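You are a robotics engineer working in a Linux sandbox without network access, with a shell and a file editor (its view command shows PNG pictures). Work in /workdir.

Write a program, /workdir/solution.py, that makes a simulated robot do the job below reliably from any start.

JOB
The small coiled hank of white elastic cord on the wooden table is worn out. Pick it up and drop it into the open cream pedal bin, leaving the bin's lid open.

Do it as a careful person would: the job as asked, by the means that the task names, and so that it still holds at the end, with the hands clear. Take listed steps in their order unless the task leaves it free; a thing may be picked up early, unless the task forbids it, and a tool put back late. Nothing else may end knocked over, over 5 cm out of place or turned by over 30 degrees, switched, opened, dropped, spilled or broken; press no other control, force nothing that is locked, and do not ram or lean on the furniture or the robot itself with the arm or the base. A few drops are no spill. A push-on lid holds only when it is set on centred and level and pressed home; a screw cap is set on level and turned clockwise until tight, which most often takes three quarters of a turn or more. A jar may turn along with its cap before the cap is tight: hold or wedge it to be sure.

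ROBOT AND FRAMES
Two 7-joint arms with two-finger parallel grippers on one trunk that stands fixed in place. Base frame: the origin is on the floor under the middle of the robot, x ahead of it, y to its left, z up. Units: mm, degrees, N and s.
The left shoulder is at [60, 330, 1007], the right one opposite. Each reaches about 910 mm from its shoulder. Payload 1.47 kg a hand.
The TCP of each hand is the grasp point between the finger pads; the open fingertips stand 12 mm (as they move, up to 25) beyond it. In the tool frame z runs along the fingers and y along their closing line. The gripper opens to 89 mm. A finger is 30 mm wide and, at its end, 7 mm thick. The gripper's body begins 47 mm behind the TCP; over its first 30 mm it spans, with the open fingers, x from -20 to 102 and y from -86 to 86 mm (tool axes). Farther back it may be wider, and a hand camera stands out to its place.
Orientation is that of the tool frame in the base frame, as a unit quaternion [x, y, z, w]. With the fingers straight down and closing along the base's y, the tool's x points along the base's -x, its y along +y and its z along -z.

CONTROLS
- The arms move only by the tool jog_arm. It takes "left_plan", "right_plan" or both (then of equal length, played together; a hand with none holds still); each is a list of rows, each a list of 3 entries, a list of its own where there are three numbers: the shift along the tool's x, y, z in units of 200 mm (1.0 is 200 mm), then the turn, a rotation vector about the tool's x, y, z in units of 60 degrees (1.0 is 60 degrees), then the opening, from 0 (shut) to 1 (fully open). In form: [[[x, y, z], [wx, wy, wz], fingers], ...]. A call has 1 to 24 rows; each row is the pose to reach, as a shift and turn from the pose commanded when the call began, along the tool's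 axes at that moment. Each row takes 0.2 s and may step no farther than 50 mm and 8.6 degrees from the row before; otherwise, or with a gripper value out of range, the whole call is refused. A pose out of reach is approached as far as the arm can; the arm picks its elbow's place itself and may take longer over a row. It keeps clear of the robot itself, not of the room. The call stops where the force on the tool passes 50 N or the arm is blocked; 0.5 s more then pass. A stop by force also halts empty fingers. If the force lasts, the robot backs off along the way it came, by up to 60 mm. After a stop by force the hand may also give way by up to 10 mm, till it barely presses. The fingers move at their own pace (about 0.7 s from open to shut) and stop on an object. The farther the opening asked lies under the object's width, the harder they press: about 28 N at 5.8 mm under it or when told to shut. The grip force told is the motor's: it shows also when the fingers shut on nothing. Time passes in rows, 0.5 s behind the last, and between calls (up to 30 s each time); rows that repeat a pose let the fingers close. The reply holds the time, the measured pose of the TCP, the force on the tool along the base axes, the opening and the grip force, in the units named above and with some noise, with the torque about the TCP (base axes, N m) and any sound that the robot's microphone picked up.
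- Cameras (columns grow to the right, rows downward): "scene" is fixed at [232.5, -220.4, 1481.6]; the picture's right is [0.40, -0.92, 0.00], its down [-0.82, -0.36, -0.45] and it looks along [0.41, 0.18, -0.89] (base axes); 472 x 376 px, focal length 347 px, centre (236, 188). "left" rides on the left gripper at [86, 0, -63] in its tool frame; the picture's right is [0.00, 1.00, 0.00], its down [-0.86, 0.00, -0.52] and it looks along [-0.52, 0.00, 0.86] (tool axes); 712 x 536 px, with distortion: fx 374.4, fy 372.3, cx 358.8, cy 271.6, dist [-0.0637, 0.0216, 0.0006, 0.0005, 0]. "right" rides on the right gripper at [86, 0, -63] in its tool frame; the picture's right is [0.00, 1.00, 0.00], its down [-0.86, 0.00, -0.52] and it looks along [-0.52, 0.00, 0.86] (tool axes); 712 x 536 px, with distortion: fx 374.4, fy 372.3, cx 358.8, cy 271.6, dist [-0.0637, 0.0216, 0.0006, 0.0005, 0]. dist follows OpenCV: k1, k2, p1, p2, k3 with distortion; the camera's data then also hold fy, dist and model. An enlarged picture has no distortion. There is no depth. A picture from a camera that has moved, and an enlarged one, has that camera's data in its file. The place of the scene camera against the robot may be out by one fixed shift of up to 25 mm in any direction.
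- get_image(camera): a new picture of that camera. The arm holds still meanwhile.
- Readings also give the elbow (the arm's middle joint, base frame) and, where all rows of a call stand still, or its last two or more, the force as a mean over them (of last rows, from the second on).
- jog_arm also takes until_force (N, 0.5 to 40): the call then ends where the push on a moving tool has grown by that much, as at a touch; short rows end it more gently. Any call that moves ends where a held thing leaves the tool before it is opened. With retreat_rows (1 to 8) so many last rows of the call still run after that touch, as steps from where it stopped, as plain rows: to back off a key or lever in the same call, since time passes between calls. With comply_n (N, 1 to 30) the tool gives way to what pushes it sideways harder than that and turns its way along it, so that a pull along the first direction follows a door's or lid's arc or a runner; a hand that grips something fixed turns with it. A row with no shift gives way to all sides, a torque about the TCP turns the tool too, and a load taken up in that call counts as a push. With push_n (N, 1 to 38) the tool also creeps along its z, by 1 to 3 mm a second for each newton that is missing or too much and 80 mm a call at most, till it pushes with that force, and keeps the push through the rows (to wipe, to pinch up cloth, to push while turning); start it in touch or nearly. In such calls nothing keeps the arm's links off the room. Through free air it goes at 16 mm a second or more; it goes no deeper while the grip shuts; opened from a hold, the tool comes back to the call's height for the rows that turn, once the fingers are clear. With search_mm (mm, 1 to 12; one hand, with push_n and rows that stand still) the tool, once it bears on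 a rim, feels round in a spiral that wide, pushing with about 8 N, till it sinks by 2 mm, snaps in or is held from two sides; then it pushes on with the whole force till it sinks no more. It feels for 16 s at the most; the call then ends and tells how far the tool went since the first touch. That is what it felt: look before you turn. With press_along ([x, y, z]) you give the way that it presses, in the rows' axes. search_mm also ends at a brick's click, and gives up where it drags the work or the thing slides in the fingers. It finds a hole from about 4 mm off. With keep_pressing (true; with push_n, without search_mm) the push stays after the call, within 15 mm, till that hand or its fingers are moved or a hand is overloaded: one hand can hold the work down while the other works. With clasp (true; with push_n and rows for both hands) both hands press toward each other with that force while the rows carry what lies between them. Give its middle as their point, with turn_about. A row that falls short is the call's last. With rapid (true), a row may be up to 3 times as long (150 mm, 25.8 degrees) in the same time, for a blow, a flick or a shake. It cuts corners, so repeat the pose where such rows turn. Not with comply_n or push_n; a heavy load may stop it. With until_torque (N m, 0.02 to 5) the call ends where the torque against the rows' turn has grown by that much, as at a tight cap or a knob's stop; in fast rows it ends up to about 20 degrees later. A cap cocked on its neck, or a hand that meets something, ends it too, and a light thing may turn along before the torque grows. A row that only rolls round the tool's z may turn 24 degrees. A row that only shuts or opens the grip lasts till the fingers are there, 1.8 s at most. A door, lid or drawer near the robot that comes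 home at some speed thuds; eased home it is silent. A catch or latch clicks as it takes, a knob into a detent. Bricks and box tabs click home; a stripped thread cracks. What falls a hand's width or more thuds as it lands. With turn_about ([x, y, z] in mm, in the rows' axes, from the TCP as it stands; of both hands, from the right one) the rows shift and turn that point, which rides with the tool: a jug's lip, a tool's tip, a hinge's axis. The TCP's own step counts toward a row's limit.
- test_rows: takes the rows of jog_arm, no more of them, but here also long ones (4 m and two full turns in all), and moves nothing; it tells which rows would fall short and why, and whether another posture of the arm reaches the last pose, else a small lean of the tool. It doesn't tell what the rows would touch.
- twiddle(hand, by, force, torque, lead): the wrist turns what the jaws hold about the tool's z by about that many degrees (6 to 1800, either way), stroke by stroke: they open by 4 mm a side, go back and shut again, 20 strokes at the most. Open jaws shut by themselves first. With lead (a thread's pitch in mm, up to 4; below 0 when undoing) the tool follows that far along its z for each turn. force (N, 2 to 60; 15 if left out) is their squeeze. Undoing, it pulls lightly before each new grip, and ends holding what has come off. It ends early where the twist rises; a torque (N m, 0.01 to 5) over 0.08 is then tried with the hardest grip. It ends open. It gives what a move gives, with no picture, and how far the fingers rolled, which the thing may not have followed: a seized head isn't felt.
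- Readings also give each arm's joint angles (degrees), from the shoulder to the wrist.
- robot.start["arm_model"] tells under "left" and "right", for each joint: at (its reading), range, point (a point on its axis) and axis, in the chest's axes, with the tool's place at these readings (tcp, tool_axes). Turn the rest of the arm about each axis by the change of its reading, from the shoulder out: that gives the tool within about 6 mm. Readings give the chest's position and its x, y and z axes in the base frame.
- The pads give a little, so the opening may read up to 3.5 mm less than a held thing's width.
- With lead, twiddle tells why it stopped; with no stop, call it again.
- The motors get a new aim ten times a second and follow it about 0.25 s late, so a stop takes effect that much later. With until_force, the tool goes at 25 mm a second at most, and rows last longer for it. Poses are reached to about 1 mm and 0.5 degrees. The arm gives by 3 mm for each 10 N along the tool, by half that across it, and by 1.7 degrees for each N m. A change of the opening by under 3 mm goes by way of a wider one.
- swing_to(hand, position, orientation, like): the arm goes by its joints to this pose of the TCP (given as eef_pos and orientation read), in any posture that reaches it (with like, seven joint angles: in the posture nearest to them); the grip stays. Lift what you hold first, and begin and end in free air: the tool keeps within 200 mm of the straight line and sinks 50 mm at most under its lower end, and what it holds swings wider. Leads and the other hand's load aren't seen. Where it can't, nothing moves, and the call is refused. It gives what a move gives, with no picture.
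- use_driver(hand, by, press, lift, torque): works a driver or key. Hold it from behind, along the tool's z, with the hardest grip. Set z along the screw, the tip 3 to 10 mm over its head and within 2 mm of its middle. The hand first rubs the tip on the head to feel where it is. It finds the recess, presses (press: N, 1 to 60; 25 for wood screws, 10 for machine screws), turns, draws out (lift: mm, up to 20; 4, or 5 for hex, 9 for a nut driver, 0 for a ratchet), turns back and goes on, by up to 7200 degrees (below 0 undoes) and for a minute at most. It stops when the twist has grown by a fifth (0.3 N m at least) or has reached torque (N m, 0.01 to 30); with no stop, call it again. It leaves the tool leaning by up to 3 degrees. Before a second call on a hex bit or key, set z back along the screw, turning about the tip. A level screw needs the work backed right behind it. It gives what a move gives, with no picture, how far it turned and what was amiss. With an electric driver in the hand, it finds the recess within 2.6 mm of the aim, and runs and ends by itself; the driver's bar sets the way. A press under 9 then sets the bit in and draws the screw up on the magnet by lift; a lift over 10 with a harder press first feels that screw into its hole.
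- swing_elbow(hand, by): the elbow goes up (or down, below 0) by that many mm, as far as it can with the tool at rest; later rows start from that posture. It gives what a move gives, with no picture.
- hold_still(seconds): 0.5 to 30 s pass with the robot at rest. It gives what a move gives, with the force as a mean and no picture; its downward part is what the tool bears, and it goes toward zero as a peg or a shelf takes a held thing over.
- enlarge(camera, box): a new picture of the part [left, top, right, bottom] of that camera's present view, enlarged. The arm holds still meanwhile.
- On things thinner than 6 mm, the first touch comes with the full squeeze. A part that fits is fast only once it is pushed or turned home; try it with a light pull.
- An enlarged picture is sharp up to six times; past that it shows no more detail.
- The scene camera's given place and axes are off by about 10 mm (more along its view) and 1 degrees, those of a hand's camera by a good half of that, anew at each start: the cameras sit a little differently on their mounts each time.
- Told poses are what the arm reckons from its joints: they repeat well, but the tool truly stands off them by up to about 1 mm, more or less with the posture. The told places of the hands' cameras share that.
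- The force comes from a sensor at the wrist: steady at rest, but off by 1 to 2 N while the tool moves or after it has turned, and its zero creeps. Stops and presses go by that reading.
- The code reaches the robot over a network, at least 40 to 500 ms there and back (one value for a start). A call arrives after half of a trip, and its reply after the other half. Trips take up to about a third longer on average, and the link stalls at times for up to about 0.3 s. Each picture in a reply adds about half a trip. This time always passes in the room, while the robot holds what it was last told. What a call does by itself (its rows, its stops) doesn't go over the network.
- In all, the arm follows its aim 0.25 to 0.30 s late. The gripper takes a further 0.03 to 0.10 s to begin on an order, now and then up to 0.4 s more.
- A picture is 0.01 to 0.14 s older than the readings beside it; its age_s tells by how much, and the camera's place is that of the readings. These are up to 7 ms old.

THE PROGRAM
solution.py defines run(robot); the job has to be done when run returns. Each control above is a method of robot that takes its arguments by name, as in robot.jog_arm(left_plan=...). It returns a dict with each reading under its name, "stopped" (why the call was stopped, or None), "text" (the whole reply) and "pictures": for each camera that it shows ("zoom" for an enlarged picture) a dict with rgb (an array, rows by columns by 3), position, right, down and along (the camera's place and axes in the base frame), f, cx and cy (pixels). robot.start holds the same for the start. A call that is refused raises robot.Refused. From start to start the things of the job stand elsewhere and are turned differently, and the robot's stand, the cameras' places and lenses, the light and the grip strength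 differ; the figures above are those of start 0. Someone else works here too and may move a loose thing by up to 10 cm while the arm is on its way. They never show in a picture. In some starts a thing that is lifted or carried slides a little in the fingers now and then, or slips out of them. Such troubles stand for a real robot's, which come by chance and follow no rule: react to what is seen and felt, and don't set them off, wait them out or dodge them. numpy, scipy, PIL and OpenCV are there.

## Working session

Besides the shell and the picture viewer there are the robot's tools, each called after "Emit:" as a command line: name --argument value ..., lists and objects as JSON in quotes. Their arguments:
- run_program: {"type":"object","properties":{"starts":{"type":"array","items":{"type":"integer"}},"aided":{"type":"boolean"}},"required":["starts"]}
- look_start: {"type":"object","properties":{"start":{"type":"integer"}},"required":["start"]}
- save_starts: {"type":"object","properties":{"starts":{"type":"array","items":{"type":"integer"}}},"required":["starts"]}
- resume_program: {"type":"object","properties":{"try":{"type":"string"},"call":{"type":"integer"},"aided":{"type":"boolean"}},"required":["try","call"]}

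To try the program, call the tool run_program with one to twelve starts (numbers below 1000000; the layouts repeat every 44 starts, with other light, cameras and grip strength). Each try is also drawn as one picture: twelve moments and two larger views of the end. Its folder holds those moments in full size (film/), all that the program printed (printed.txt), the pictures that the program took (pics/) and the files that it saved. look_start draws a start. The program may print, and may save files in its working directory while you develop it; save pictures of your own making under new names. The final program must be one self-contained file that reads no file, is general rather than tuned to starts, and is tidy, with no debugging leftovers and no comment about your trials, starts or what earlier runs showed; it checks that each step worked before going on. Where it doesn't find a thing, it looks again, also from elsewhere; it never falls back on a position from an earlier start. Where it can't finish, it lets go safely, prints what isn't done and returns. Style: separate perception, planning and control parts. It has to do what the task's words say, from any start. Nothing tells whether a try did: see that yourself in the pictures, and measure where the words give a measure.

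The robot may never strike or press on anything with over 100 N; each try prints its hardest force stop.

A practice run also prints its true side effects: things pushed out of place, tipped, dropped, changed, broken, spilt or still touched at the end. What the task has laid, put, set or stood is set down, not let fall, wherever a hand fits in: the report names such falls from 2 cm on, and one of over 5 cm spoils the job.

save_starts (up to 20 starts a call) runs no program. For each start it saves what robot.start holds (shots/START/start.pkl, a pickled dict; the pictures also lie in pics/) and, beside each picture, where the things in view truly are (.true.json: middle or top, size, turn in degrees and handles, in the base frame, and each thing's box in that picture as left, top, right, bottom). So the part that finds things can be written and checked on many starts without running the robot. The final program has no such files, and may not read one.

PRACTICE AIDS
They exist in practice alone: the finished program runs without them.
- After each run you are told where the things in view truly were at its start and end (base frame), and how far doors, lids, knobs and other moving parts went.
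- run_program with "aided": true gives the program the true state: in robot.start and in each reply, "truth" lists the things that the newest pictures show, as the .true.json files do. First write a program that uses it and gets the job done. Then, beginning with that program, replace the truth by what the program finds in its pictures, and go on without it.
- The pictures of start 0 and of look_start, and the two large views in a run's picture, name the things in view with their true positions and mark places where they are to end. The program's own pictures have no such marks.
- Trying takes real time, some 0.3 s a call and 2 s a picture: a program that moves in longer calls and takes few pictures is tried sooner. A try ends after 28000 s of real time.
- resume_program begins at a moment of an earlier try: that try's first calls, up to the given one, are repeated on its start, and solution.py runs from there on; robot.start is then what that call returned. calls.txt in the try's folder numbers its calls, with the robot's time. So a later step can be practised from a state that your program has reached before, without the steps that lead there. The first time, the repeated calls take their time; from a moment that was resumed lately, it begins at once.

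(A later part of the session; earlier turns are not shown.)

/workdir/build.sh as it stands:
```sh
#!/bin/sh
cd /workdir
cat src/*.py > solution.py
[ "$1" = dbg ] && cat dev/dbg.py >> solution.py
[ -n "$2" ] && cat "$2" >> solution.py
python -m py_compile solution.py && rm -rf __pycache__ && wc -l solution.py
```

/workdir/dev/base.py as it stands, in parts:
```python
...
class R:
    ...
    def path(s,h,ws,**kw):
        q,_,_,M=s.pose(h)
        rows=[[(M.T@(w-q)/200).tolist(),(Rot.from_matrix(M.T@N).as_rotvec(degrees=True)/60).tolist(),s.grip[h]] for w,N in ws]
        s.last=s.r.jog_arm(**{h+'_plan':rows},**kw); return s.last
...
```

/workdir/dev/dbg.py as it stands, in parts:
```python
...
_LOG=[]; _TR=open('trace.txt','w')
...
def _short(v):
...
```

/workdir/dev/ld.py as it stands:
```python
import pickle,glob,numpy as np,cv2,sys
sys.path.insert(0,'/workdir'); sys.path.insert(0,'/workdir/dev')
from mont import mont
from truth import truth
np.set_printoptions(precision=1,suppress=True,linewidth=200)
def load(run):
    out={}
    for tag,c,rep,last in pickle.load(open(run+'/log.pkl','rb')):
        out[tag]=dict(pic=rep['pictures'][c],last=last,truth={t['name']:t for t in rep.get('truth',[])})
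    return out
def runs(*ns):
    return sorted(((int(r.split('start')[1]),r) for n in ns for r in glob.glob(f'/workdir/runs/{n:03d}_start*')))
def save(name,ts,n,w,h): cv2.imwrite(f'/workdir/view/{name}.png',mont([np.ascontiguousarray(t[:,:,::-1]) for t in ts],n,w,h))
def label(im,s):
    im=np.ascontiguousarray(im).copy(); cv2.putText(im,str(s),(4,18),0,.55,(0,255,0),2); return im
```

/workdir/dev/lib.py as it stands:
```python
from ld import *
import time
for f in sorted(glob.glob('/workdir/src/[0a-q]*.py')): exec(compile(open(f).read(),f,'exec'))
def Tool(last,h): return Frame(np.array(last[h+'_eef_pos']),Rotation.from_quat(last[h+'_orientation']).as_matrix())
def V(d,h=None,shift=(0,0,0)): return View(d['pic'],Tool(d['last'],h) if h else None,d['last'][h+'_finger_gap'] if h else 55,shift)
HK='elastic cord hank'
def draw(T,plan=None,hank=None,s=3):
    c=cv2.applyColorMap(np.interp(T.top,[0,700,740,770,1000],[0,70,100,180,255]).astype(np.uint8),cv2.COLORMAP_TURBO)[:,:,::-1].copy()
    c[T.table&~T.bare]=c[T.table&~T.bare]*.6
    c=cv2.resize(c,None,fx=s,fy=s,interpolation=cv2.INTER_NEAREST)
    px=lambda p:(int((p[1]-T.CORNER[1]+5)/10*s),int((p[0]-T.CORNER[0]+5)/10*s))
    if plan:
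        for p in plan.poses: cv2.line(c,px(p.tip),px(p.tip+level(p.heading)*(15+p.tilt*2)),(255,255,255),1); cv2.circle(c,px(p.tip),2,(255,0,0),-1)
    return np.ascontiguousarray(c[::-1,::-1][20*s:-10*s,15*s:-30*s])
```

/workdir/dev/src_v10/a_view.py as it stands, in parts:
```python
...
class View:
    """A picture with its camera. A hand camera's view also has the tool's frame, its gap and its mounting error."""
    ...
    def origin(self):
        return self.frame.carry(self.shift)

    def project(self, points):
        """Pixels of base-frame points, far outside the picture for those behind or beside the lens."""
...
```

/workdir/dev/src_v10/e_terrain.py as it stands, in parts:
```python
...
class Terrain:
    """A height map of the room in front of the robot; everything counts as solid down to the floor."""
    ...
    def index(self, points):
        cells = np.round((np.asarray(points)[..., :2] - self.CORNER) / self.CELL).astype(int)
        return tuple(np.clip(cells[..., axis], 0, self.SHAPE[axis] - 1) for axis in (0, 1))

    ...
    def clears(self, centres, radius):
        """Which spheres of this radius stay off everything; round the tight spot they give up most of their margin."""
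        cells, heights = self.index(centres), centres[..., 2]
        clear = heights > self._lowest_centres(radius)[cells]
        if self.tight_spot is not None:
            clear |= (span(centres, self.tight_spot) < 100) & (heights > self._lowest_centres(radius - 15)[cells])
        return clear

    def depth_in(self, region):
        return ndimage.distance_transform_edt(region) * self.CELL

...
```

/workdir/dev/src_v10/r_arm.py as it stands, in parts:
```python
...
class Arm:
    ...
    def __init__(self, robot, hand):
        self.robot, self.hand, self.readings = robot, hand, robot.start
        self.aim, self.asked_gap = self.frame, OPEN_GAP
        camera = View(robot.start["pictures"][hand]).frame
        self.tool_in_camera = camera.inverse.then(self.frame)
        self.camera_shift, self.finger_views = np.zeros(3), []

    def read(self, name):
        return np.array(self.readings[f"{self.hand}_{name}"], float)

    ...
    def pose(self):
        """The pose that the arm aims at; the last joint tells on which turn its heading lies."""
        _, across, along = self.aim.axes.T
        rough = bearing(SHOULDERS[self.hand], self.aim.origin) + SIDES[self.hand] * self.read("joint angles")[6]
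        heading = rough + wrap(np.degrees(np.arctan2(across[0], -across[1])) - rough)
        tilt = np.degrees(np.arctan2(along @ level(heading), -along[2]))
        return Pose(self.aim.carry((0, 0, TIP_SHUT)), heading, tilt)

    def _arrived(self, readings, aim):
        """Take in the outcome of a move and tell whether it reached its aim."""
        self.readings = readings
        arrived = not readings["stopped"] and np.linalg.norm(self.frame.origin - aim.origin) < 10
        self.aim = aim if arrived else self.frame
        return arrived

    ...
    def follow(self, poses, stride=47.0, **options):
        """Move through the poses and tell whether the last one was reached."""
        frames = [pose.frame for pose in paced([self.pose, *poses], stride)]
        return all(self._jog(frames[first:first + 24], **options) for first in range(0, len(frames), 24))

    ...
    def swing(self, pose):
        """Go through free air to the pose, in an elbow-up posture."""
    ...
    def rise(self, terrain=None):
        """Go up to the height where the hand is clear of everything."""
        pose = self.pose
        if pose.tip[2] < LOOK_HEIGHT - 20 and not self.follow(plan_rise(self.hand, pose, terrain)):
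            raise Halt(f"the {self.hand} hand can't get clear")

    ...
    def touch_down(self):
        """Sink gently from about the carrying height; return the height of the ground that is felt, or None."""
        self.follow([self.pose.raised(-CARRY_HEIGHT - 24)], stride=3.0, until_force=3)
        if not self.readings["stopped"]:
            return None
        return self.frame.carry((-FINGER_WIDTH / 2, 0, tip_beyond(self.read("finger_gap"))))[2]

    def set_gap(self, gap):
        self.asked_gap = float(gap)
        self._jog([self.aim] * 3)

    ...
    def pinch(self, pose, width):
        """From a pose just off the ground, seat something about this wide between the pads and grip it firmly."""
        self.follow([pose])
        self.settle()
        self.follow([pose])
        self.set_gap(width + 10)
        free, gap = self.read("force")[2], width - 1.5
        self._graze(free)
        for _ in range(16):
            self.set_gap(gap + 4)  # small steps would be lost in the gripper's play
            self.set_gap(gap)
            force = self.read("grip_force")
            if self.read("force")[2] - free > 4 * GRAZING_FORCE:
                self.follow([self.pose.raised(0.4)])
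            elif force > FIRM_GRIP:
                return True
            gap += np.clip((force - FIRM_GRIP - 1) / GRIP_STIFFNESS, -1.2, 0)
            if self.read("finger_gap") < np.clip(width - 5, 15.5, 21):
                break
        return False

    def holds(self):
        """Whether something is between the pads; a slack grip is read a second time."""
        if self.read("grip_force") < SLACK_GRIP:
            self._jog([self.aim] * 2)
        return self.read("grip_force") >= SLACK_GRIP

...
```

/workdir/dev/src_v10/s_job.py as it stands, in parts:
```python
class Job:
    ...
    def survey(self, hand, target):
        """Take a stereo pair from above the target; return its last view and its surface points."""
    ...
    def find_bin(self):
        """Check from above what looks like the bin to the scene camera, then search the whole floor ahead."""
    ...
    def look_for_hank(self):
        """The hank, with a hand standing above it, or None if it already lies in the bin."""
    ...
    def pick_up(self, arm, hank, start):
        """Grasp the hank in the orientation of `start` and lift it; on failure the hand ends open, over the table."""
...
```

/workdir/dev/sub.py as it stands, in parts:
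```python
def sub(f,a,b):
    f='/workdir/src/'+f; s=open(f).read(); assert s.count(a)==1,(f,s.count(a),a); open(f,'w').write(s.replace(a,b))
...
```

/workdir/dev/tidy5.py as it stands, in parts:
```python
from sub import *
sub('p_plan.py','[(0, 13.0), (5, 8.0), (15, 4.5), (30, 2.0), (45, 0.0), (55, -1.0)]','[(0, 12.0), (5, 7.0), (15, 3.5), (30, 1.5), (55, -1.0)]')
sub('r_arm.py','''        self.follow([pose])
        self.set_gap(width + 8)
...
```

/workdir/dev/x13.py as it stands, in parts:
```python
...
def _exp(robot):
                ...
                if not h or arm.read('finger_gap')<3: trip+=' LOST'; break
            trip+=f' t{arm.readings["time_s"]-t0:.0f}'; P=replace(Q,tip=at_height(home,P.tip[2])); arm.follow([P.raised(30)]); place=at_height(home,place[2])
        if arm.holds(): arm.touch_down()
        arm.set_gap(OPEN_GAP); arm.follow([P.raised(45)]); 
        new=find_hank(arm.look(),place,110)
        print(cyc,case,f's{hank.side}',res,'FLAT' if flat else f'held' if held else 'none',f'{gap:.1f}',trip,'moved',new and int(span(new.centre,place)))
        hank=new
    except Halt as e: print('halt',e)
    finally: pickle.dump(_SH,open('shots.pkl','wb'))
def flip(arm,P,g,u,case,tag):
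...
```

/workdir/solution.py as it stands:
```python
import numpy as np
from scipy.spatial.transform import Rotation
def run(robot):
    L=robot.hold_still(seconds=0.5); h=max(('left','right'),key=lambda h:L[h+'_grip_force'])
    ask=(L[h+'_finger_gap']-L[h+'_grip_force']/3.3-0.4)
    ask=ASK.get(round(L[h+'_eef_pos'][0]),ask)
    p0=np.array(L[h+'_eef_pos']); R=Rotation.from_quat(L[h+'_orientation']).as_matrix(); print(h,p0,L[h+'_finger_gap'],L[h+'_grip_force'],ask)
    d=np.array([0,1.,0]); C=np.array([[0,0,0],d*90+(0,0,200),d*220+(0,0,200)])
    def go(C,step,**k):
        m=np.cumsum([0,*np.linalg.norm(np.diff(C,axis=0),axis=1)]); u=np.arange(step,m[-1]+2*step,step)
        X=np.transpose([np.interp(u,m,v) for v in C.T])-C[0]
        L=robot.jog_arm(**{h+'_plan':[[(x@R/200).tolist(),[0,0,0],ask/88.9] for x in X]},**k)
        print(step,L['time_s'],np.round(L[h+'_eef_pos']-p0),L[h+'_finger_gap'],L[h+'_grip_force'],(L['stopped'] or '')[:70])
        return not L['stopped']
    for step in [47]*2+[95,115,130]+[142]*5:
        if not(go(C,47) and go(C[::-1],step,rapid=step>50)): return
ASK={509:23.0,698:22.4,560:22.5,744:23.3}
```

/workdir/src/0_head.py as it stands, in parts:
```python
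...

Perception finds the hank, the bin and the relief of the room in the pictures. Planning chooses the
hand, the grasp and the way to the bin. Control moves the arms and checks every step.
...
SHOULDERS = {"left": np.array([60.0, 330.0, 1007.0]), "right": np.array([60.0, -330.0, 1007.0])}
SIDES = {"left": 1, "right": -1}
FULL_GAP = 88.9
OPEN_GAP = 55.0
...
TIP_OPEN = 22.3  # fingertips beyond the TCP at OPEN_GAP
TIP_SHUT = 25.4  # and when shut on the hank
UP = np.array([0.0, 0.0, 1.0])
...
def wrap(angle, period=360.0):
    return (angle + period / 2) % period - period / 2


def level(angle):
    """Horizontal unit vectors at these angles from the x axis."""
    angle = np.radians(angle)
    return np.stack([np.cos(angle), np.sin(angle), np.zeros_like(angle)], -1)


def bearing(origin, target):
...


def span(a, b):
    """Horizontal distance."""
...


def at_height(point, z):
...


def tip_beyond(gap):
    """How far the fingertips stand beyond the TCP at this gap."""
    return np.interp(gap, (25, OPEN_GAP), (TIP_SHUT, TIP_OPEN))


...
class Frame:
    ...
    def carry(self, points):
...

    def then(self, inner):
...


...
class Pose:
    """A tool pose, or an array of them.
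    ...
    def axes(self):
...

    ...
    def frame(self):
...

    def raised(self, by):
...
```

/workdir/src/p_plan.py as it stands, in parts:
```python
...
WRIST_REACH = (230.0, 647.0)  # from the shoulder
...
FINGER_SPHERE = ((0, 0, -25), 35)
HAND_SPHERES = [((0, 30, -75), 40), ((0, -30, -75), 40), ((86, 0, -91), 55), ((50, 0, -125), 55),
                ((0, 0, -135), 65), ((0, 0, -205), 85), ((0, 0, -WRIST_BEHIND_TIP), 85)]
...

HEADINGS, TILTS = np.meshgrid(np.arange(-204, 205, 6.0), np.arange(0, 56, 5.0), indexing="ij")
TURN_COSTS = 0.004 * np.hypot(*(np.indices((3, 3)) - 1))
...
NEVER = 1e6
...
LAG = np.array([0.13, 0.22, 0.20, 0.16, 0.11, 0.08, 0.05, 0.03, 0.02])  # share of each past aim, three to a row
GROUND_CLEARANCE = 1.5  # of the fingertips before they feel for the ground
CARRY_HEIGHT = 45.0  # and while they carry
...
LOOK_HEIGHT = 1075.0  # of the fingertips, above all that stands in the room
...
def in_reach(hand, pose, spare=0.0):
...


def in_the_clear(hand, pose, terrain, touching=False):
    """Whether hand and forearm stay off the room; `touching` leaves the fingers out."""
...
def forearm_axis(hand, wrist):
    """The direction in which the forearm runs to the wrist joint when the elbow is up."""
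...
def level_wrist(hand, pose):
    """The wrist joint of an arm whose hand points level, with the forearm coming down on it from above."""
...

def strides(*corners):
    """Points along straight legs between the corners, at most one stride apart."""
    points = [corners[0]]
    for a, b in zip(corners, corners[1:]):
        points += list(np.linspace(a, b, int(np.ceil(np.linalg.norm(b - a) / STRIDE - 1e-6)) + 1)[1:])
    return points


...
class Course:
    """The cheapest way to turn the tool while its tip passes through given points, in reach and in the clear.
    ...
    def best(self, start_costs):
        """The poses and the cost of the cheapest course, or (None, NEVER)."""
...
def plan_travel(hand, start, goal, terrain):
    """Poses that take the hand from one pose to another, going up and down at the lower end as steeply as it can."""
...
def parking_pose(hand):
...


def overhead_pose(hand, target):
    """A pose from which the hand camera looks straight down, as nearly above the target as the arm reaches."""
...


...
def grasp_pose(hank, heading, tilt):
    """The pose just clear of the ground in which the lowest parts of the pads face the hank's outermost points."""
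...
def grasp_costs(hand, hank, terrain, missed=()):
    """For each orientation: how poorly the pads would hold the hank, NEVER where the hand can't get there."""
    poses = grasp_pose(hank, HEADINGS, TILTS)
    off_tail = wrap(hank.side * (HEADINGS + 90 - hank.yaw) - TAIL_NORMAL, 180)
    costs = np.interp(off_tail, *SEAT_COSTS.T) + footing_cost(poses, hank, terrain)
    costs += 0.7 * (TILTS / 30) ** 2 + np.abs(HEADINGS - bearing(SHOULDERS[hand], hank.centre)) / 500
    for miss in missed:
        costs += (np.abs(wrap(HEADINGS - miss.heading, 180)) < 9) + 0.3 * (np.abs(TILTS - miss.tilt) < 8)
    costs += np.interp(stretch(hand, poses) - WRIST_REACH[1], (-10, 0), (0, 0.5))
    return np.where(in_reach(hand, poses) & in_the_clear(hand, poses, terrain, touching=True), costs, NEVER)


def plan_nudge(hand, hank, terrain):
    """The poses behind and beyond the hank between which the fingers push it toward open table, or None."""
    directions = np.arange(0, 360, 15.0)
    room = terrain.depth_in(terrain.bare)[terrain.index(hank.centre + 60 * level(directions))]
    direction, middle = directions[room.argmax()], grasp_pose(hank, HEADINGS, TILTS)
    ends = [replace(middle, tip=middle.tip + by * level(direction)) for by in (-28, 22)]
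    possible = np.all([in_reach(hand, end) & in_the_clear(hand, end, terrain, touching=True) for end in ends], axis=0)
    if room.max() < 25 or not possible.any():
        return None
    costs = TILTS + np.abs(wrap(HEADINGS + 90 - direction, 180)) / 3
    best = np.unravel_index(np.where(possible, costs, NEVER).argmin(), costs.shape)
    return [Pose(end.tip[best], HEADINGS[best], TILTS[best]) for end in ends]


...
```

```bash
cd /workdir; cat > /tmp/e3.py <<'E'
import sys; sys.path.insert(0,'/workdir/dev')
from sub import *
sub('p_plan.py','np.arange(0, 56, 5.0), indexing','np.arange(-30, 56, 5.0), indexing')
sub('p_plan.py','''    return np.where(in_reach(hand, poses) & in_the_clear(hand, poses, terrain, touching=True), costs, NEVER)''','''    possible = (TILTS >= 0) & in_reach(hand, poses) & in_the_clear(hand, poses, terrain, touching=True)
    return np.where(possible, costs, NEVER)''')
sub('p_plan.py','costs = TILTS + np.abs(wrap(HEADINGS + 90 - direction, 180)) / 3','costs = np.abs(TILTS) + np.abs(wrap(HEADINGS + 90 - direction, 180)) / 3')
sub('p_plan.py','''def strides(*corners):''','''def level_and_free(hand, pose, terrain):
    """Whether the arm can hold its hand level like this, clear of the room and of its joints' limits."""
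    wrist, shoulder = level_wrist(hand, pose), SHOULDERS[hand]
    length, aside = np.linalg.norm(wrist - shoulder, axis=-1), np.abs(wrap(pose.heading - bearing(shoulder, wrist)))
    spheres = [(pose.tip + pose.axes @ middle, radius) for middle, radius in [FINGER_SPHERE, *HAND_SPHERES]]
    spheres += [(wrist - back * forearm_axis(hand, wrist), 100) for back in (0, 80, 160, 240)]
    clear = np.all([terrain.clears(centres, radius) for centres, radius in spheres], axis=0)
    return clear & (span(wrist, shoulder) > 160) & (length < WRIST_REACH[1] - 20) & (aside > 25) & (aside < 115)


def tray_pose(seat, heading, roll):
    """The level pose in which the lower pad of the wide open hand lies under this point."""
    return Pose(seat + (TIP_SHUT - tip_beyond(FULL_GAP) + SEAT_DEPTH) * level(heading) + FULL_GAP / 2 * UP,
                heading, 90.0, roll)


def strides(*corners):''')
sub('p_plan.py','GROUND_CLEARANCE = 1.5','SEAT_HEIGHT = 70.0  # of the pad that the hank is laid on, above the table\nSEAT_DEPTH = 18.0  # of the hank\'s middle behind the end of that pad\nGIVING_TILT = -30.0  # leans the giving hand away from the other one\'s upper finger\nGROUND_CLEARANCE = 1.5')
sub('0_head.py','return np.interp(gap, (25, OPEN_GAP), (TIP_SHUT, TIP_OPEN))','return np.interp(gap, (25, OPEN_GAP, 71, FULL_GAP), (TIP_SHUT, TIP_OPEN, 18.5, 12.3))')
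sub('r_arm.py','self.aim, self.asked_gap = self.frame, OPEN_GAP','self.aim, self.asked_gap, self.roll = self.frame, OPEN_GAP, 0.0')
sub('r_arm.py','''        _, across, along = self.aim.axes.T
''','''        _, across, along = (self.aim.axes @ Rotation.from_euler("z", -self.roll, degrees=True).as_matrix()).T
''')
sub('r_arm.py','return Pose(self.aim.carry((0, 0, TIP_SHUT)), heading, tilt)','return Pose(self.aim.carry((0, 0, TIP_SHUT)), heading, tilt, self.roll)')
E
python /tmp/e3.py; cat > dev/x15.py <<'E'

# ---- experiment: handover onto a level pad, then carry about
_SH=[]
def _snap(arm,tag,at=(0,0,0)):
    v=View(arm.robot.start['pictures'][arm.hand]); p=v.project(v.frame.then(arm.tool_in_camera).carry(at))
    r=arm.robot.enlarge(camera=arm.hand,box=[int(p[0]-160),int(min(p[1],416)-120),int(p[0]+160),int(min(p[1],416)+120)]); f=arm.frame
    t=[t for t in r.get('truth',[]) if t['name'][:3]=='ela']
    loc=(np.array(t[0]['centre'])-f.origin)@f.axes if t else None
    _SH.append((tag,r['pictures']['zoom']['rgb'][::2,::2])); _LOG.clear()
    return f"{arm.read('finger_gap')}/{arm.read('grip_force'):.0f}{'' if loc is None else '['+','.join(f'{x:.0f}' for x in loc)+']'}"
def swing_level(arm,pose):
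    side=SIDES[arm.hand]; d=float(bearing(SHOULDERS[arm.hand],level_wrist(arm.hand,pose))); inward=float(np.sign(-side*wrap(pose.heading-d)))
    f=pose.frame; r=arm.robot.swing_to(hand=arm.hand,position=f.origin.tolist(),orientation=Rotation.from_matrix(f.axes).as_quat().tolist(),like=[-side*d,0,0,130,130*inward,60,side*pose.roll+25*inward])
    arm.roll=pose.roll; return arm._arrived(r,f)
def choose(hank,T,giver,taker):
    spots=T.cells[::2,::2][(T.depth_in(T.table)>=100)[::2,::2]]; deep=T.depth_in(T.table)[T.index(spots)]
    seats=(spots+SEAT_HEIGHT*UP)[:,None]; hs=-SIDES[taker]*np.arange(0,121,6.)+0*seats[...,0]; roll=90.*-SIDES[taker]
    tray=tray_pose(seats,hs,roll); give=Pose(seats+13*UP+0*level(hs),hs,np.full(hs.shape,GIVING_TILT))
    ok=level_and_free(taker,tray,T)&in_reach(giver,give,15)&in_the_clear(giver,give,T)&(-SIDES[taker]*wrap(hs-bearing(SHOULDERS[taker],level_wrist(taker,tray)))>0)
    c=np.where(ok,span(seats,hank.centre)/3-deep.clip(0,170)[:,None],NEVER); k=np.unravel_index(c.argmin(),c.shape)
    return (seats[k[0],0],hs[k],roll) if ok.any() else None
def _exp(robot):
    job=Job(robot); _LOG.clear()
    for arm in job.arms.values(): arm.set_gap(OPEN_GAP); arm.rise()
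    job.find_bin(); A,B=job.arms['left'],job.arms['right']; done=0
    try:
      for cyc in range(CYCLES):
        hank=job.look_for_hank()
        if hank is None: break
        T=job.terrain=Terrain(job.clouds.values(),job.bin,job.table_height)
        if job.hand!='left': job.survey('left',hank.centre)
        job.hand,job.place='left',hank.centre
        seat,b,roll=choose(hank,T,'left','right'); tray=tray_pose(seat,b,roll)
        start=at_height(hank.centre,hank.ground+45); tips=strides(start,seat+30*UP)
        c=grasp_costs('left',hank,T)+TILTS/20
        poses,cost=Course('left',tips,T,[NEVER]*(len(tips)-1)+[np.where((TILTS==GIVING_TILT)&(np.abs(HEADINGS-b)<31),np.abs(HEADINGS-b)/200,NEVER)],[0.01]*len(tips)).best(c)
        print(cyc,'seat',seat,'b',b,'pick',_short(poses[0]),'give',_short(poses[-1]),f'cost {cost:.2f}')
        wait=replace(tray,tip=tray.tip-170*level(b)); high=replace(wait,tip=at_height(wait.tip,LOOK_HEIGHT))
        if not job.pick_up(A,hank,poses[0]) : print('  no pick'); continue
        G=grasp_pose(hank,poses[0].heading,poses[0].tilt); inhand=(hank.centre-G.tip)@G.axes
        give=poses[-1]; give=replace(give,tip=seat+14.5*UP-give.axes@inhand)
        if not(A.follow([*poses[1:-1],give.raised(15)]) and A.holds()): print('  lost on the way'); job.place=A.pose.tip; A.set_gap(OPEN_GAP); continue
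        B.asked_gap=FULL_GAP; ok=swing_level(B,high) and B.follow([wait,tray]); print('  B',ok,B.read('joint angles'),B.frame.origin-tray.frame.origin,B.readings['stopped'],'held',A.holds(), A.read('finger_gap'))
        ok=A.follow([give]); print('  A',ok,A.frame.origin-give.frame.origin,A.read('force'),B.read('force'),A.readings['stopped'],A.read('grip_force'))
        lowy=-np.sign(B.frame.axes[2,1])*40; out=[_snap(B,f'{cyc} over',(0,lowy,0))]
        A.set_gap(A.read('finger_gap')+10); out.append(_snap(B,f'{cyc} laid',(0,lowy,0)))
        away=replace(give,tip=give.tip+15*UP+70*level(b)); A.follow([replace(give,tip=give.tip-20*give.axes[:,2]),away]); A.set_gap(OPEN_GAP); A.follow(plan_travel('left',A.pose,overhead_pose('left',seat+250*level(b)),T))
        B.set_gap(4); B.set_gap(4); out.append(_snap(B,f'{cyc} shut')); job.place=seat
        if B.holds():
            t0=B.readings['time_s']
            for leg in range(LEGS):
                ok=B.follow([replace(tray,tip=tray.tip+d,heading=b+t) for d,t in ((70*level(b+90),-8),(-60*level(b)+60*UP,0),(-70*level(b+90),8),(0,0))],stride=STEP)
                out.append(_snap(B,f'{cyc} leg {leg}')+('' if ok else 'STOP:'+str(B.readings['stopped'])[-60:]))
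                if not B.holds(): out.append('LOST'); break
            out.append(f"t{B.readings['time_s']-t0:.0f}"); done+=1
        print('  ',' '.join(out))
        B.follow([tray.raised(-20)]); T2=replace(tray.raised(15),roll=roll*2); B.follow([tray.raised(15),T2]); B.roll=T2.roll; B.set_gap(OPEN_GAP); B.follow([tray.raised(15)]); B.roll=roll
        B.follow([wait,high]); B.swing(parking_pose('right')); B.roll=0.
        if done>=WANT: break
    except Halt as e: print('halt',e)
    finally: pickle.dump(_SH,open('shots.pkl','wb'))
_run=_exp
_print=print; _OUT=open('res.txt','w')
def print(*a,file=_OUT,flush=True): _print(*a,file=file,flush=True)
CYCLES,WANT,LEGS,STEP=7,2,5,35.
E
./build.sh dbg dev/x15.py
```

```text
1405 solution.py
```

Emit:
run_program --starts '[197,21]' --aided true

```text
start 197: the program ran to its end; ended at 245 s after 160 calls; force stops 0; side effects: none; picture: runs/070_start197/film.png
truly, at the start (base frame, mm): elastic cord hank middle [737.0, 348.0, 753.0], turned -48.0 degrees; pedal bin middle [433.0, -171.0, 172.0], turned -108.0 degrees
truly, at the end (base frame, mm): elastic cord hank middle [665.0, 137.0, 753.0], turned -49.0 degrees; pedal bin middle [433.0, -171.0, 172.0], turned -108.0 degrees; tailor's chalk middle [861.0, 582.0, 753.0], turned -70.0 degrees

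start 21: the program ran to its end; ended at 248 s after 153 calls; force stops 0; side effects: none; picture: runs/070_start21/film.png
truly, at the start (base frame, mm): elastic cord hank middle [737.0, 348.0, 753.0], turned -48.0 degrees; pedal bin middle [433.0, -171.0, 172.0], turned -109.0 degrees
truly, at the end (base frame, mm): elastic cord hank middle [580.0, 302.0, 753.0], turned -87.0 degrees; pedal bin middle [433.0, -171.0, 172.0], turned -109.0 degrees; die press lever middle [1006.0, 380.0, 881.0], turned to -0.0 degrees (shut 0.0, open 36.0); tailor's chalk middle [861.0, 582.0, 753.0], turned -70.0 degrees
truly, parts that move: die press lever turns from 0 (shut) to 36 (open) degrees: -0 at the start, -0 to -0 on the way, -0 at the end
```

```bash
cd /workdir; for r in runs/070_*; do echo == $r; cut -c1-330 $r/res.txt; done; cat > dev/sh.py <<'E'
from lib import *
ims=[label((255*(im/255.)**.7).astype(np.uint8),f'{st} {t}') for st,r in runs(int(sys.argv[1])) for t,im in pickle.load(open(r+'/shots.pkl','rb')) if any(k in t for k in sys.argv[2:])]
print(len(ims)); save('sh',ims[:24],6,280,210)
E
cd dev; python sh.py 70 over laid shut 'leg 4'
```

```text
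== runs/070_start197
0 seat [700.  240.  818.6] b 66.0 pick Pose([729.7 349.3 794. ] 102 0) give Pose([700.  240.  848.6] 66 -30) cost 0.31
  B True [ 41.8  71.6 -11.5  53.7 141.6  47.8 -49.8] [ 0.2  0.1 -0.4] None held True 26.4
  A True [0.3 0.  0.4] [-1.4  0.7  1.1] [-2.4  0.5  0.1] None 7.4
   88.8/0[-0,30,-1] 88.8/0[1,41,-3] 6.8/8[1,-0,10] 6.8/7[1,-0,10]STOP:None 6.8/8[1,-1,10]STOP:None 6.8/7[1,-1,9]STOP:None 6.8/7[1,-0,9]STOP:None 6.8/8[1,1,9]STOP:None t18
1 seat [700.  240.  820.3] b 66.0 pick Pose([710.5 236.4 794.4] -30 0) give Pose([700.  240.  850.3] 66 -30) cost 0.28
  B True [ 41.4  71.1 -10.3  54.  140.9  47.2 -50. ] [-0.  -0.1 -0.3] None held True 25.2
  A True [-0.2  0.3  0.8] [-1.4  0.3  0. ] [-2.3  0.7  0.3] None 9.3
   88.8/0[1,30,-2] 88.8/0[-1,41,-5] 6.0/7[-1,0,6] 6.0/7[-1,1,6]STOP:None 6.0/8[-1,0,7]STOP:None 6.4/7[-1,1,7]STOP:None 6.4/8[-1,0,7]STOP:None 6.4/7[-1,0,7]STOP:None t17
== runs/070_start21
0 seat [700.  240.  817.9] b 66.0 pick Pose([734.6 348.4 793.2] 102 0) give Pose([700.  240.  847.9] 66 -30) cost 0.34
  B True [ 41.1  71.4 -10.2  53.9 140.6  47.7 -49.8] [ 0.1 -0.9  0.4] None held True 25.8
  A True [-0.6 -0.  -0.2] [-0.5 -0.1 -0.6] [-0.2  0.8 -0.1] None 7.2
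   88.9/0[-2,29,-2] 88.9/0[-0,42,-5] 6.5/6[0,0,7] 6.5/7[1,1,6]STOP:None 6.1/7[0,-1,7]STOP:None 6.1/6[-0,-1,6]STOP:None 6.5/6[1,-1,6]STOP:None 6.5/7[-3,-0,9]STOP:None t19
1 seat [700.  240.  818.5] b 66.0 pick Pose([617.5 320.8 793.7] 96 0) give Pose([700.  240.  848.5] 66 -30) cost 0.28
  B True [ 41.3  71.2 -10.5  54.  140.9  47.6 -50. ] [ 0.1 -0.4  1.8] None held True 26.2
  A True [0.4 0.5 0.1] [-0.2 -0.3  0. ] [-0.1  0.2  0.6] None 7.3
   88.9/0[-1,29,-2] 88.9/0[1,43,-5] 6.5/26[0,0,8] 6.1/26[0,-0,9]STOP:None 6.1/26[1,-1,8]STOP:None 6.5/26[0,-3,9]STOP:None 6.5/26[1,-1,9]STOP:None 6.5/26[0,-1,9]STOP:None t17
16
```

View /workdir/view/sh.png

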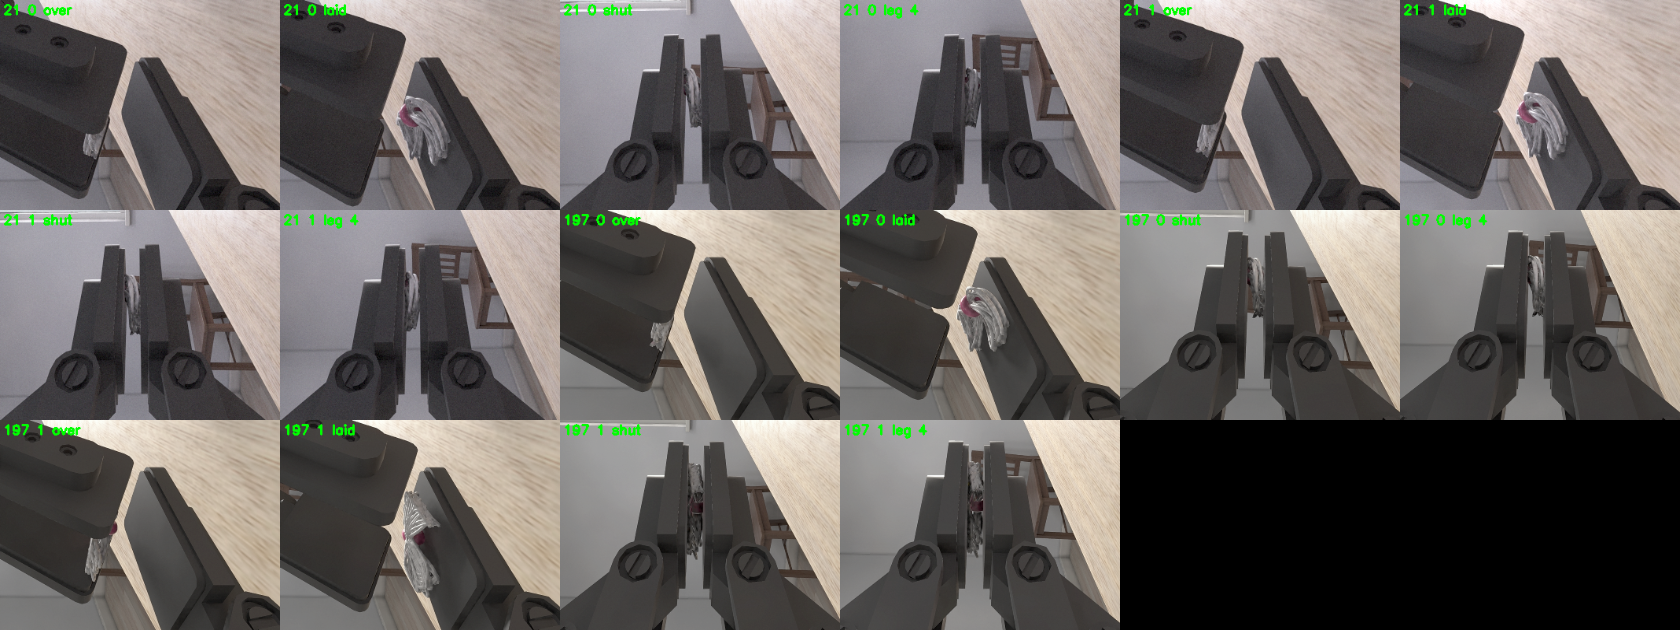

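```bash
cd /workdir; python - <<'E'
s=open('dev/x15.py').read()
s=s.replace("((70*level(b+90),-8),(-60*level(b)+60*UP,0),(-70*level(b+90),8),(0,0))","((50*level(b+90)+40*UP,0),(-60*level(b)+130*UP,0),(-20*level(b+90)-40*level(b)+20*UP,-5),(0,0))")
s=s.replace("7,2,5,35.","8,2,8,40.")
s=s.replace("seat,b,roll=choose(hank,T,'left','right');","ch=choose(hank,T,'left','right')\n        if ch is None: print('no spot'); break\n        seat,b,roll=ch;")
s=s.replace("        print(cyc,'seat'","        if poses is None: print('no course'); break\n        print(cyc,'seat'")
open('dev/x15.py','w').write(s)
E
./build.sh dbg dev/x15.py
```

```text
1408 solution.py
```

Emit:
run_program --starts '[160,184,156,158,103,15]' --aided true

```text
start 160: the program ran to its end; ended at 239 s after 158 calls; force stops 0; side effects: elastic hank on the floor; picture: runs/071_start160/film.png
truly, at the start (base frame, mm): elastic cord hank middle [783.0, 125.0, 753.0], turned -36.0 degrees; pedal bin middle [381.0, 67.0, 172.0], turned 56.0 degrees
truly, at the end (base frame, mm): elastic cord hank middle [672.0, 475.0, 3.0], turned -105.0 degrees; pedal bin middle [381.0, 67.0, 172.0], turned 56.0 degrees

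start 184: the program ran to its end; ended at 247 s after 149 calls; force stops 0; side effects: none; picture: runs/071_start184/film.png
truly, at the start (base frame, mm): elastic cord hank middle [735.0, 210.0, 753.0], turned -162.0 degrees; pedal bin middle [682.0, -163.0, 172.0], turned -65.0 degrees; sponge middle [840.0, -515.0, 816.0]
truly, at the end (base frame, mm): elastic cord hank middle [703.0, -138.0, 26.0], turned 17.0 degrees; pedal bin middle [682.0, -163.0, 172.0], turned -65.0 degrees
truly, parts that move: pedal bin lid turns from 0 (shut) to 94 (open) degrees: 94 at the start, 94 to 94 on the way, 94 at the end

start 156: the program ran to its end; ended at 128 s after 89 calls; force stops 0; side effects: none; picture: runs/071_start156/film.png
truly, at the start (base frame, mm): elastic cord hank middle [722.0, 100.0, 753.0], turned 99.0 degrees; pedal bin middle [485.0, -338.0, 172.0], turned -56.0 degrees
truly, at the end (base frame, mm): elastic cord hank middle [756.0, 27.0, 753.0], turned 112.0 degrees; pedal bin middle [485.0, -338.0, 172.0], turned -56.0 degrees

start 158: the program ran to its end; ended at 237 s after 173 calls; force stops 0; side effects: none; picture: runs/071_start158/film.png
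truly, at the start (base frame, mm): elastic cord hank middle [597.0, 297.0, 753.0], turned -68.0 degrees; pedal bin middle [562.0, -303.0, 172.0], turned -84.0 degrees; cotton square middle [775.0, 134.0, 763.0], its own corners [[671.0, 235.0, 764.0], [669.0, 42.0, 763.0], [867.0, 39.0, 763.0], [868.0, 232.0, 763.0]], 100% lying open; wool pressing mat middle [780.0, 138.0, 756.0], turned -90.0 degrees
truly, at the end (base frame, mm): elastic cord hank middle [717.0, 512.0, 752.0], turned -90.0 degrees; pedal bin middle [562.0, -303.0, 172.0], turned -84.0 degrees
truly, parts that move: die press lever turns from 0 (shut) to 36 (open) degrees: -0 at the start, -0 to -0 on the way, -0 at the end

start 103: the program ran to its end; ended at 361 s after 208 calls; force stops 0; side effects: none; picture: runs/071_start103/film.png
truly, at the start (base frame, mm): elastic cord hank middle [452.0, 266.0, 753.0], turned 1.0 degrees; pedal bin middle [531.0, -401.0, 172.0], turned 128.0 degrees; cotton square middle [675.0, 34.0, 763.0], its own corners [[571.0, 135.0, 764.0], [569.0, -58.0, 763.0], [766.0, -61.0, 763.0], [768.0, 133.0, 763.0]], 100% lying open; wool pressing mat middle [680.0, 38.0, 756.0], turned -90.0 degrees; stiff felt square middle [715.0, 225.0, 751.0], turned -96.0 degrees; stiff felt square middle [783.0, 225.0, 751.0], turned -87.0 degrees; stiff felt square middle [851.0, 225.0, 751.0], turned -78.0 degrees
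truly, at the end (base frame, mm): elastic cord hank middle [562.0, 375.0, 753.0], turned -61.0 degrees; pedal bin middle [531.0, -401.0, 172.0], turned 128.0 degrees
truly, parts that move: die press lever turns from 0 (shut) to 36 (open) degrees: -0 at the start, -0 to -0 on the way, -0 at the end

start 15: the program ran to its end; ended at 255 s after 156 calls; force stops 0; side effects: none; picture: runs/071_start15/film.png
truly, at the start (base frame, mm): elastic cord hank middle [452.0, 266.0, 753.0], turned 1.0 degrees; pedal bin middle [531.0, -401.0, 172.0], turned 128.0 degrees; cotton square middle [675.0, 34.0, 763.0], its own corners [[571.0, 136.0, 764.0], [569.0, -58.0, 763.0], [767.0, -61.0, 763.0], [768.0, 133.0, 763.0]], 100% lying open; wool pressing mat middle [680.0, 38.0, 756.0], turned -90.0 degrees; stiff felt square middle [715.0, 225.0, 751.0], turned -96.0 degrees; die press lever middle [756.0, 330.0, 881.0], turned to -0.0 degrees (shut 0.0, open 36.0); stiff felt square middle [783.0, 225.0, 751.0], turned -87.0 degrees
truly, at the end (base frame, mm): elastic cord hank middle [631.0, 491.0, 752.0], turned -97.0 degrees; pedal bin middle [531.0, -401.0, 172.0], turned 128.0 degrees; die press lever middle [756.0, 330.0, 881.0], turned to -0.0 degrees (shut 0.0, open 36.0); felt offcut middle [735.0, 657.0, 756.0], its own corners [[708.0, 691.0, 756.0], [712.0, 618.0, 755.0], [762.0, 621.0, 757.0], [750.0, 693.0, 757.0]], 100% lying open; felt offcut middle [721.0, 664.0, 758.0], its own corners [[706.0, 696.0, 757.0], [704.0, 634.0, 757.0], [743.0, 632.0, 758.0], [739.0, 692.0, 758.0]], 100% lying open; felt offcut middle [777.0, 651.0, 756.0], its own corners [[766.0, 670.0, 757.0], [766.0, 628.0, 756.0], [793.0, 634.0,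 756.0], [780.0, 671.0, 756.0]], 100% lying open; felt offcut middle [729.0, 678.0, 754.0], its own corners [[690.0, 712.0, 753.0], [688.0, 613.0, 753.0], [762.0, 610.0, 755.0], [761.0, 752.0, 755.0]], 100% lying open; felt offcut middle [741.0, 677.0, 753.0], its own corners [[671.0, 762.0, 751.0], [696.0, 586.0, 751.0], [813.0, 602.0, 754.0], [774.0, 773.0, 753.0]], 100% lying open; felt offcut middle [800.0, 673.0, 753.0], its own corners [[770.0, 740.0, 753.0], [787.0, 618.0, 753.0], [833.0, 616.0, 753.0], [820.0, 722.0, 753.0]], 100% lying open; felt offcut middle [783.0, 681.0, 751.0], its own corners [[713.0, 766.0, 751.0], [751.0, 575.0, 751.0], [859.0, 596.0, 751.0], [813.0, 792.0, 751.0]], 100% lying open; tailor's chalk middle [611.0, 532.0, 753.0], turned -70.0 degrees; sheer ribbon middle [807.0, 782.0, 769.0], its own corners [[734.0, 781.0, 766.0], [734.0, 774.0, 766.0], [876.0, 781.0, 762.0], [858.0, 790.0, 766.0]], 100% lying open; satin ribbon middle [817.0, 799.0, 766.0], its own corners [[776.0, 843.0, 771.0], [815.0, 783.0, 769.0], [875.0, 783.0, 753.0], [875.0, 785.0, 753.0]], 100% lying open; sheer ribbon middle [894.0, 731.0, 755.0], its own corners [[888.0, 773.0, 755.0], [872.0, 698.0, 755.0], [905.0, 698.0, 757.0], [903.0, 764.0, 758.0]], 100% lying open; satin ribbon middle [896.0, 737.0, 757.0], its own corners [[891.0, 774.0, 757.0], [876.0, 708.0, 753.0], [909.0, 716.0, 758.0], [903.0, 765.0, 760.0]], 100% lying open; sheer ribbon middle [911.0, 726.0, 759.0], its own corners [[891.0, 777.0, 761.0], [917.0, 683.0, 751.0], [928.0, 671.0, 751.0], [912.0, 749.0, 764.0]], 100% lying open
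truly, parts that move: die press lever turns from 0 (shut) to 36 (open) degrees: -0 at the start, -0 to -0 on the way, -0 at the end; iron heat dial turns from 0 (shut) to 270 (open) degrees: 0 at the start, 0 to 0 on the way, 0 at the end
```

```bash
cd /workdir; for r in runs/071_*; do echo == $r; cut -c1-260 $r/res.txt | grep -v '^  A True' | sed 's/pick Pose/P/; s/give Pose/G/'; done
```

```text
== runs/071_start103
0 seat [460.  260.  822.2] b 78.0 P([452.2 261.5 798.9] -24 0) G([460.  260.  852.2] 78 -30) cost 0.26
  lost on the way
1 seat [460.  280.  817.5] b 78.0 P([450.5 286.2 791.5] -18 0) G([460.  280.  847.5] 78 -30) cost 0.55
  B True [ 43.7  45.7   6.3 100.4 144.5  58.9 -75.1] [ 0.  -0.4  0.2] None held True 26.4
   88.7/0[1,29,-4] 88.7/0[-2,43,-8] 6.1/6[-1,-0,6] 6.1/6[-1,1,5] 6.1/6[-3,0,4] 6.1/6[-5,1,2] 6.1/6[-5,1,2] 6.1/6[-5,1,2] 6.1/6[-5,1,1] 6.1/7[-6,1,1] 6.1/6[-7,1,1] t27
2 seat [540.  360.  820.2] b 78.0 P([530.6 368.1 796. ] 30 0) G([540.  360.  850.2] 78 -30) cost 0.18
  B True [ 52.5  65.7  -4.9  62.9 141.5  47.9 -56.8] [ 0.1 -0.2 -1.1] None held True 26.0
   88.3/0[-0,26,-6] 88.3/0[2,41,-11] 6.1/5[3,-0,2] 6.1/4[2,0,2] 6.1/4[3,0,2] 6.1/4[2,0,2] 6.1/4[4,-0,-1] 5.5/4[6,-0,-3] 5.5/4[11,-0,-7] 5.5/4[11,-1,-7] 5.5/4[13,-1,-8] t28
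== runs/071_start15
0 seat [460.  260.  818.7] b 78.0 P([447.4 269.8 795.5] -30 0) G([460.  260.  848.7] 78 -30) cost 0.31
  B True [ 48.   43.1  -0.6 104.8 145.1  63.  -72. ] [ 0.6 -0.4  0.2] None held True 25.9
   88.8/0[0,28,-5] 88.8/0[2,41,-10] 6.0/27[2,0,2] 6.0/27[1,0,2] 6.0/27[2,-0,2] 6.0/26[1,-0,2] 6.0/27[4,0,-1] 6.0/27[7,1,-2] 6.0/26[7,-0,-2] 6.0/26[7,-0,-2] 6.0/26[7,-0,-3] t26
no course
== runs/071_start156
0 seat [720.    0.  819.7] b 84.0 P([720.1 101.5 794.7] 66 0) G([720.    0.  849.7] 84 -30) cost 0.28
  no pick
1 seat [720.    0.  819.7] b 84.0 P([754.3  29.1 794.6] 90 -30) G([720.    0.  849.7] 84 -30) cost 999998.50
  no pick
2 seat [720.    0.  819.7] b 84.0 P([754.2  28.6 796.7] 90 -30) G([720.    0.  849.7] 84 -30) cost 999998.50
  no pick
3 seat [720.    0.  819.7] b 84.0 P([754.6  28.6 794.6] 90 -30) G([720.    0.  849.7] 84 -30) cost 999998.50
  no pick
4 seat [720.    0.  819.7] b 84.0 P([754.5  28.5 794.7] 90 -30) G([720.    0.  849.7] 84 -30) cost 999998.50
  no pick
5 seat [720.    0.  819.7] b 84.0 P([754.4  28.5 794.7] 90 -30) G([720.    0.  849.7] 84 -30) cost 999998.50
  no pick
6 seat [720.    0.  819.7] b 84.0 P([754.3  28.9 794.6] 90 -30) G([720.    0.  849.7] 84 -30) cost 999998.50
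  no pick
7 seat [720.    0.  819.7] b 84.0 P([754.6  28.3 794.5] 90 -30) G([720.    0.  849.7] 84 -30) cost 999998.50
  no pick
== runs/071_start158
0 seat [600.  300.  819.3] b 72.0 P([595.8 301.4 792.7] 84 0) G([600.  300.  849.3] 72 -30) cost 0.27
  B True [ 47.8  63.1  -6.8  68.1 143.6  50.5 -58. ] [ 0.3 -0.7  0.1] None held True 25.9
  A False [-0.4  0.6  0.3] [-0.5 -0.4 -0.5] [-2.3 -1.7 -1.4] stopped in row 1 (left hand): the held thing left the tool; the commanded pose is now the measured one 0.0
   88.8/0[-4,41,-12] 88.8/0[-4,41,-12] 6.5/7[-2,-0,1] 6.0/6[-3,0,1] 6.0/7[-4,-0,3] 6.0/6[-3,1,3] 6.5/6[-5,-0,6] 6.5/6[-4,-1,7] 6.5/6[-4,0,7] 6.5/7[-4,-0,7] 6.5/6[-5,1,8] t22
halt the hank was found neither on the table nor in the bin
== runs/071_start160
0 seat [720.  140.  813.7] b 78.0 P([782.9 123.1 787.7] -60 15) G([720.  140.  843.7] 78 -30) cost 1.38
  B True [ 17.7  69.7  11.7  59.  104.8  57.8 -45.8] [-0.1 -1.1 -0.6] None held True 25.3
   88.9/0[-1,27,-1] 88.9/0[0,41,-8] 6.4/5[1,-1,4] 5.9/5[0,0,5] 5.9/5[1,-1,4] 5.9/5[1,-2,5] 5.9/5[1,-2,5] 5.9/6[-1,-1,4] 5.9/5[3,-1,2] 5.9/5[3,-1,2] 5.9/5[4,-2,2] t25
halt the hank was found neither on the table nor in the bin
== runs/071_start184
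0 seat [740.   80.  821.7] b 84.0 P([735.  211.3 795.8] -12 0) G([740.   80.  851.7] 84 -30) cost 0.22
  lost on the way
1 seat [740.   80.  822.2] b 84.0 P([761.8 214.6 797.5] -48 0) G([740.   80.  852.2] 84 -30) cost 0.53
  B True [  3.3  75.8  30.7  52.7  76.5  58.4 -37.2] [ 0.8 -0.7  0.6] None held True 25.1
   88.9/0[-2,29,-6] 88.9/0[-1,42,-10] 6.1/6[-2,0,2] 6.1/6[-3,1,2] 6.1/6[-3,1,3] 6.5/7[6,1,9] 6.5/6[4,2,10] 6.5/6[5,1,10] 6.5/6[4,1,11] 6.5/6[6,1,9] 6.5/6[6,2,12] t24
```

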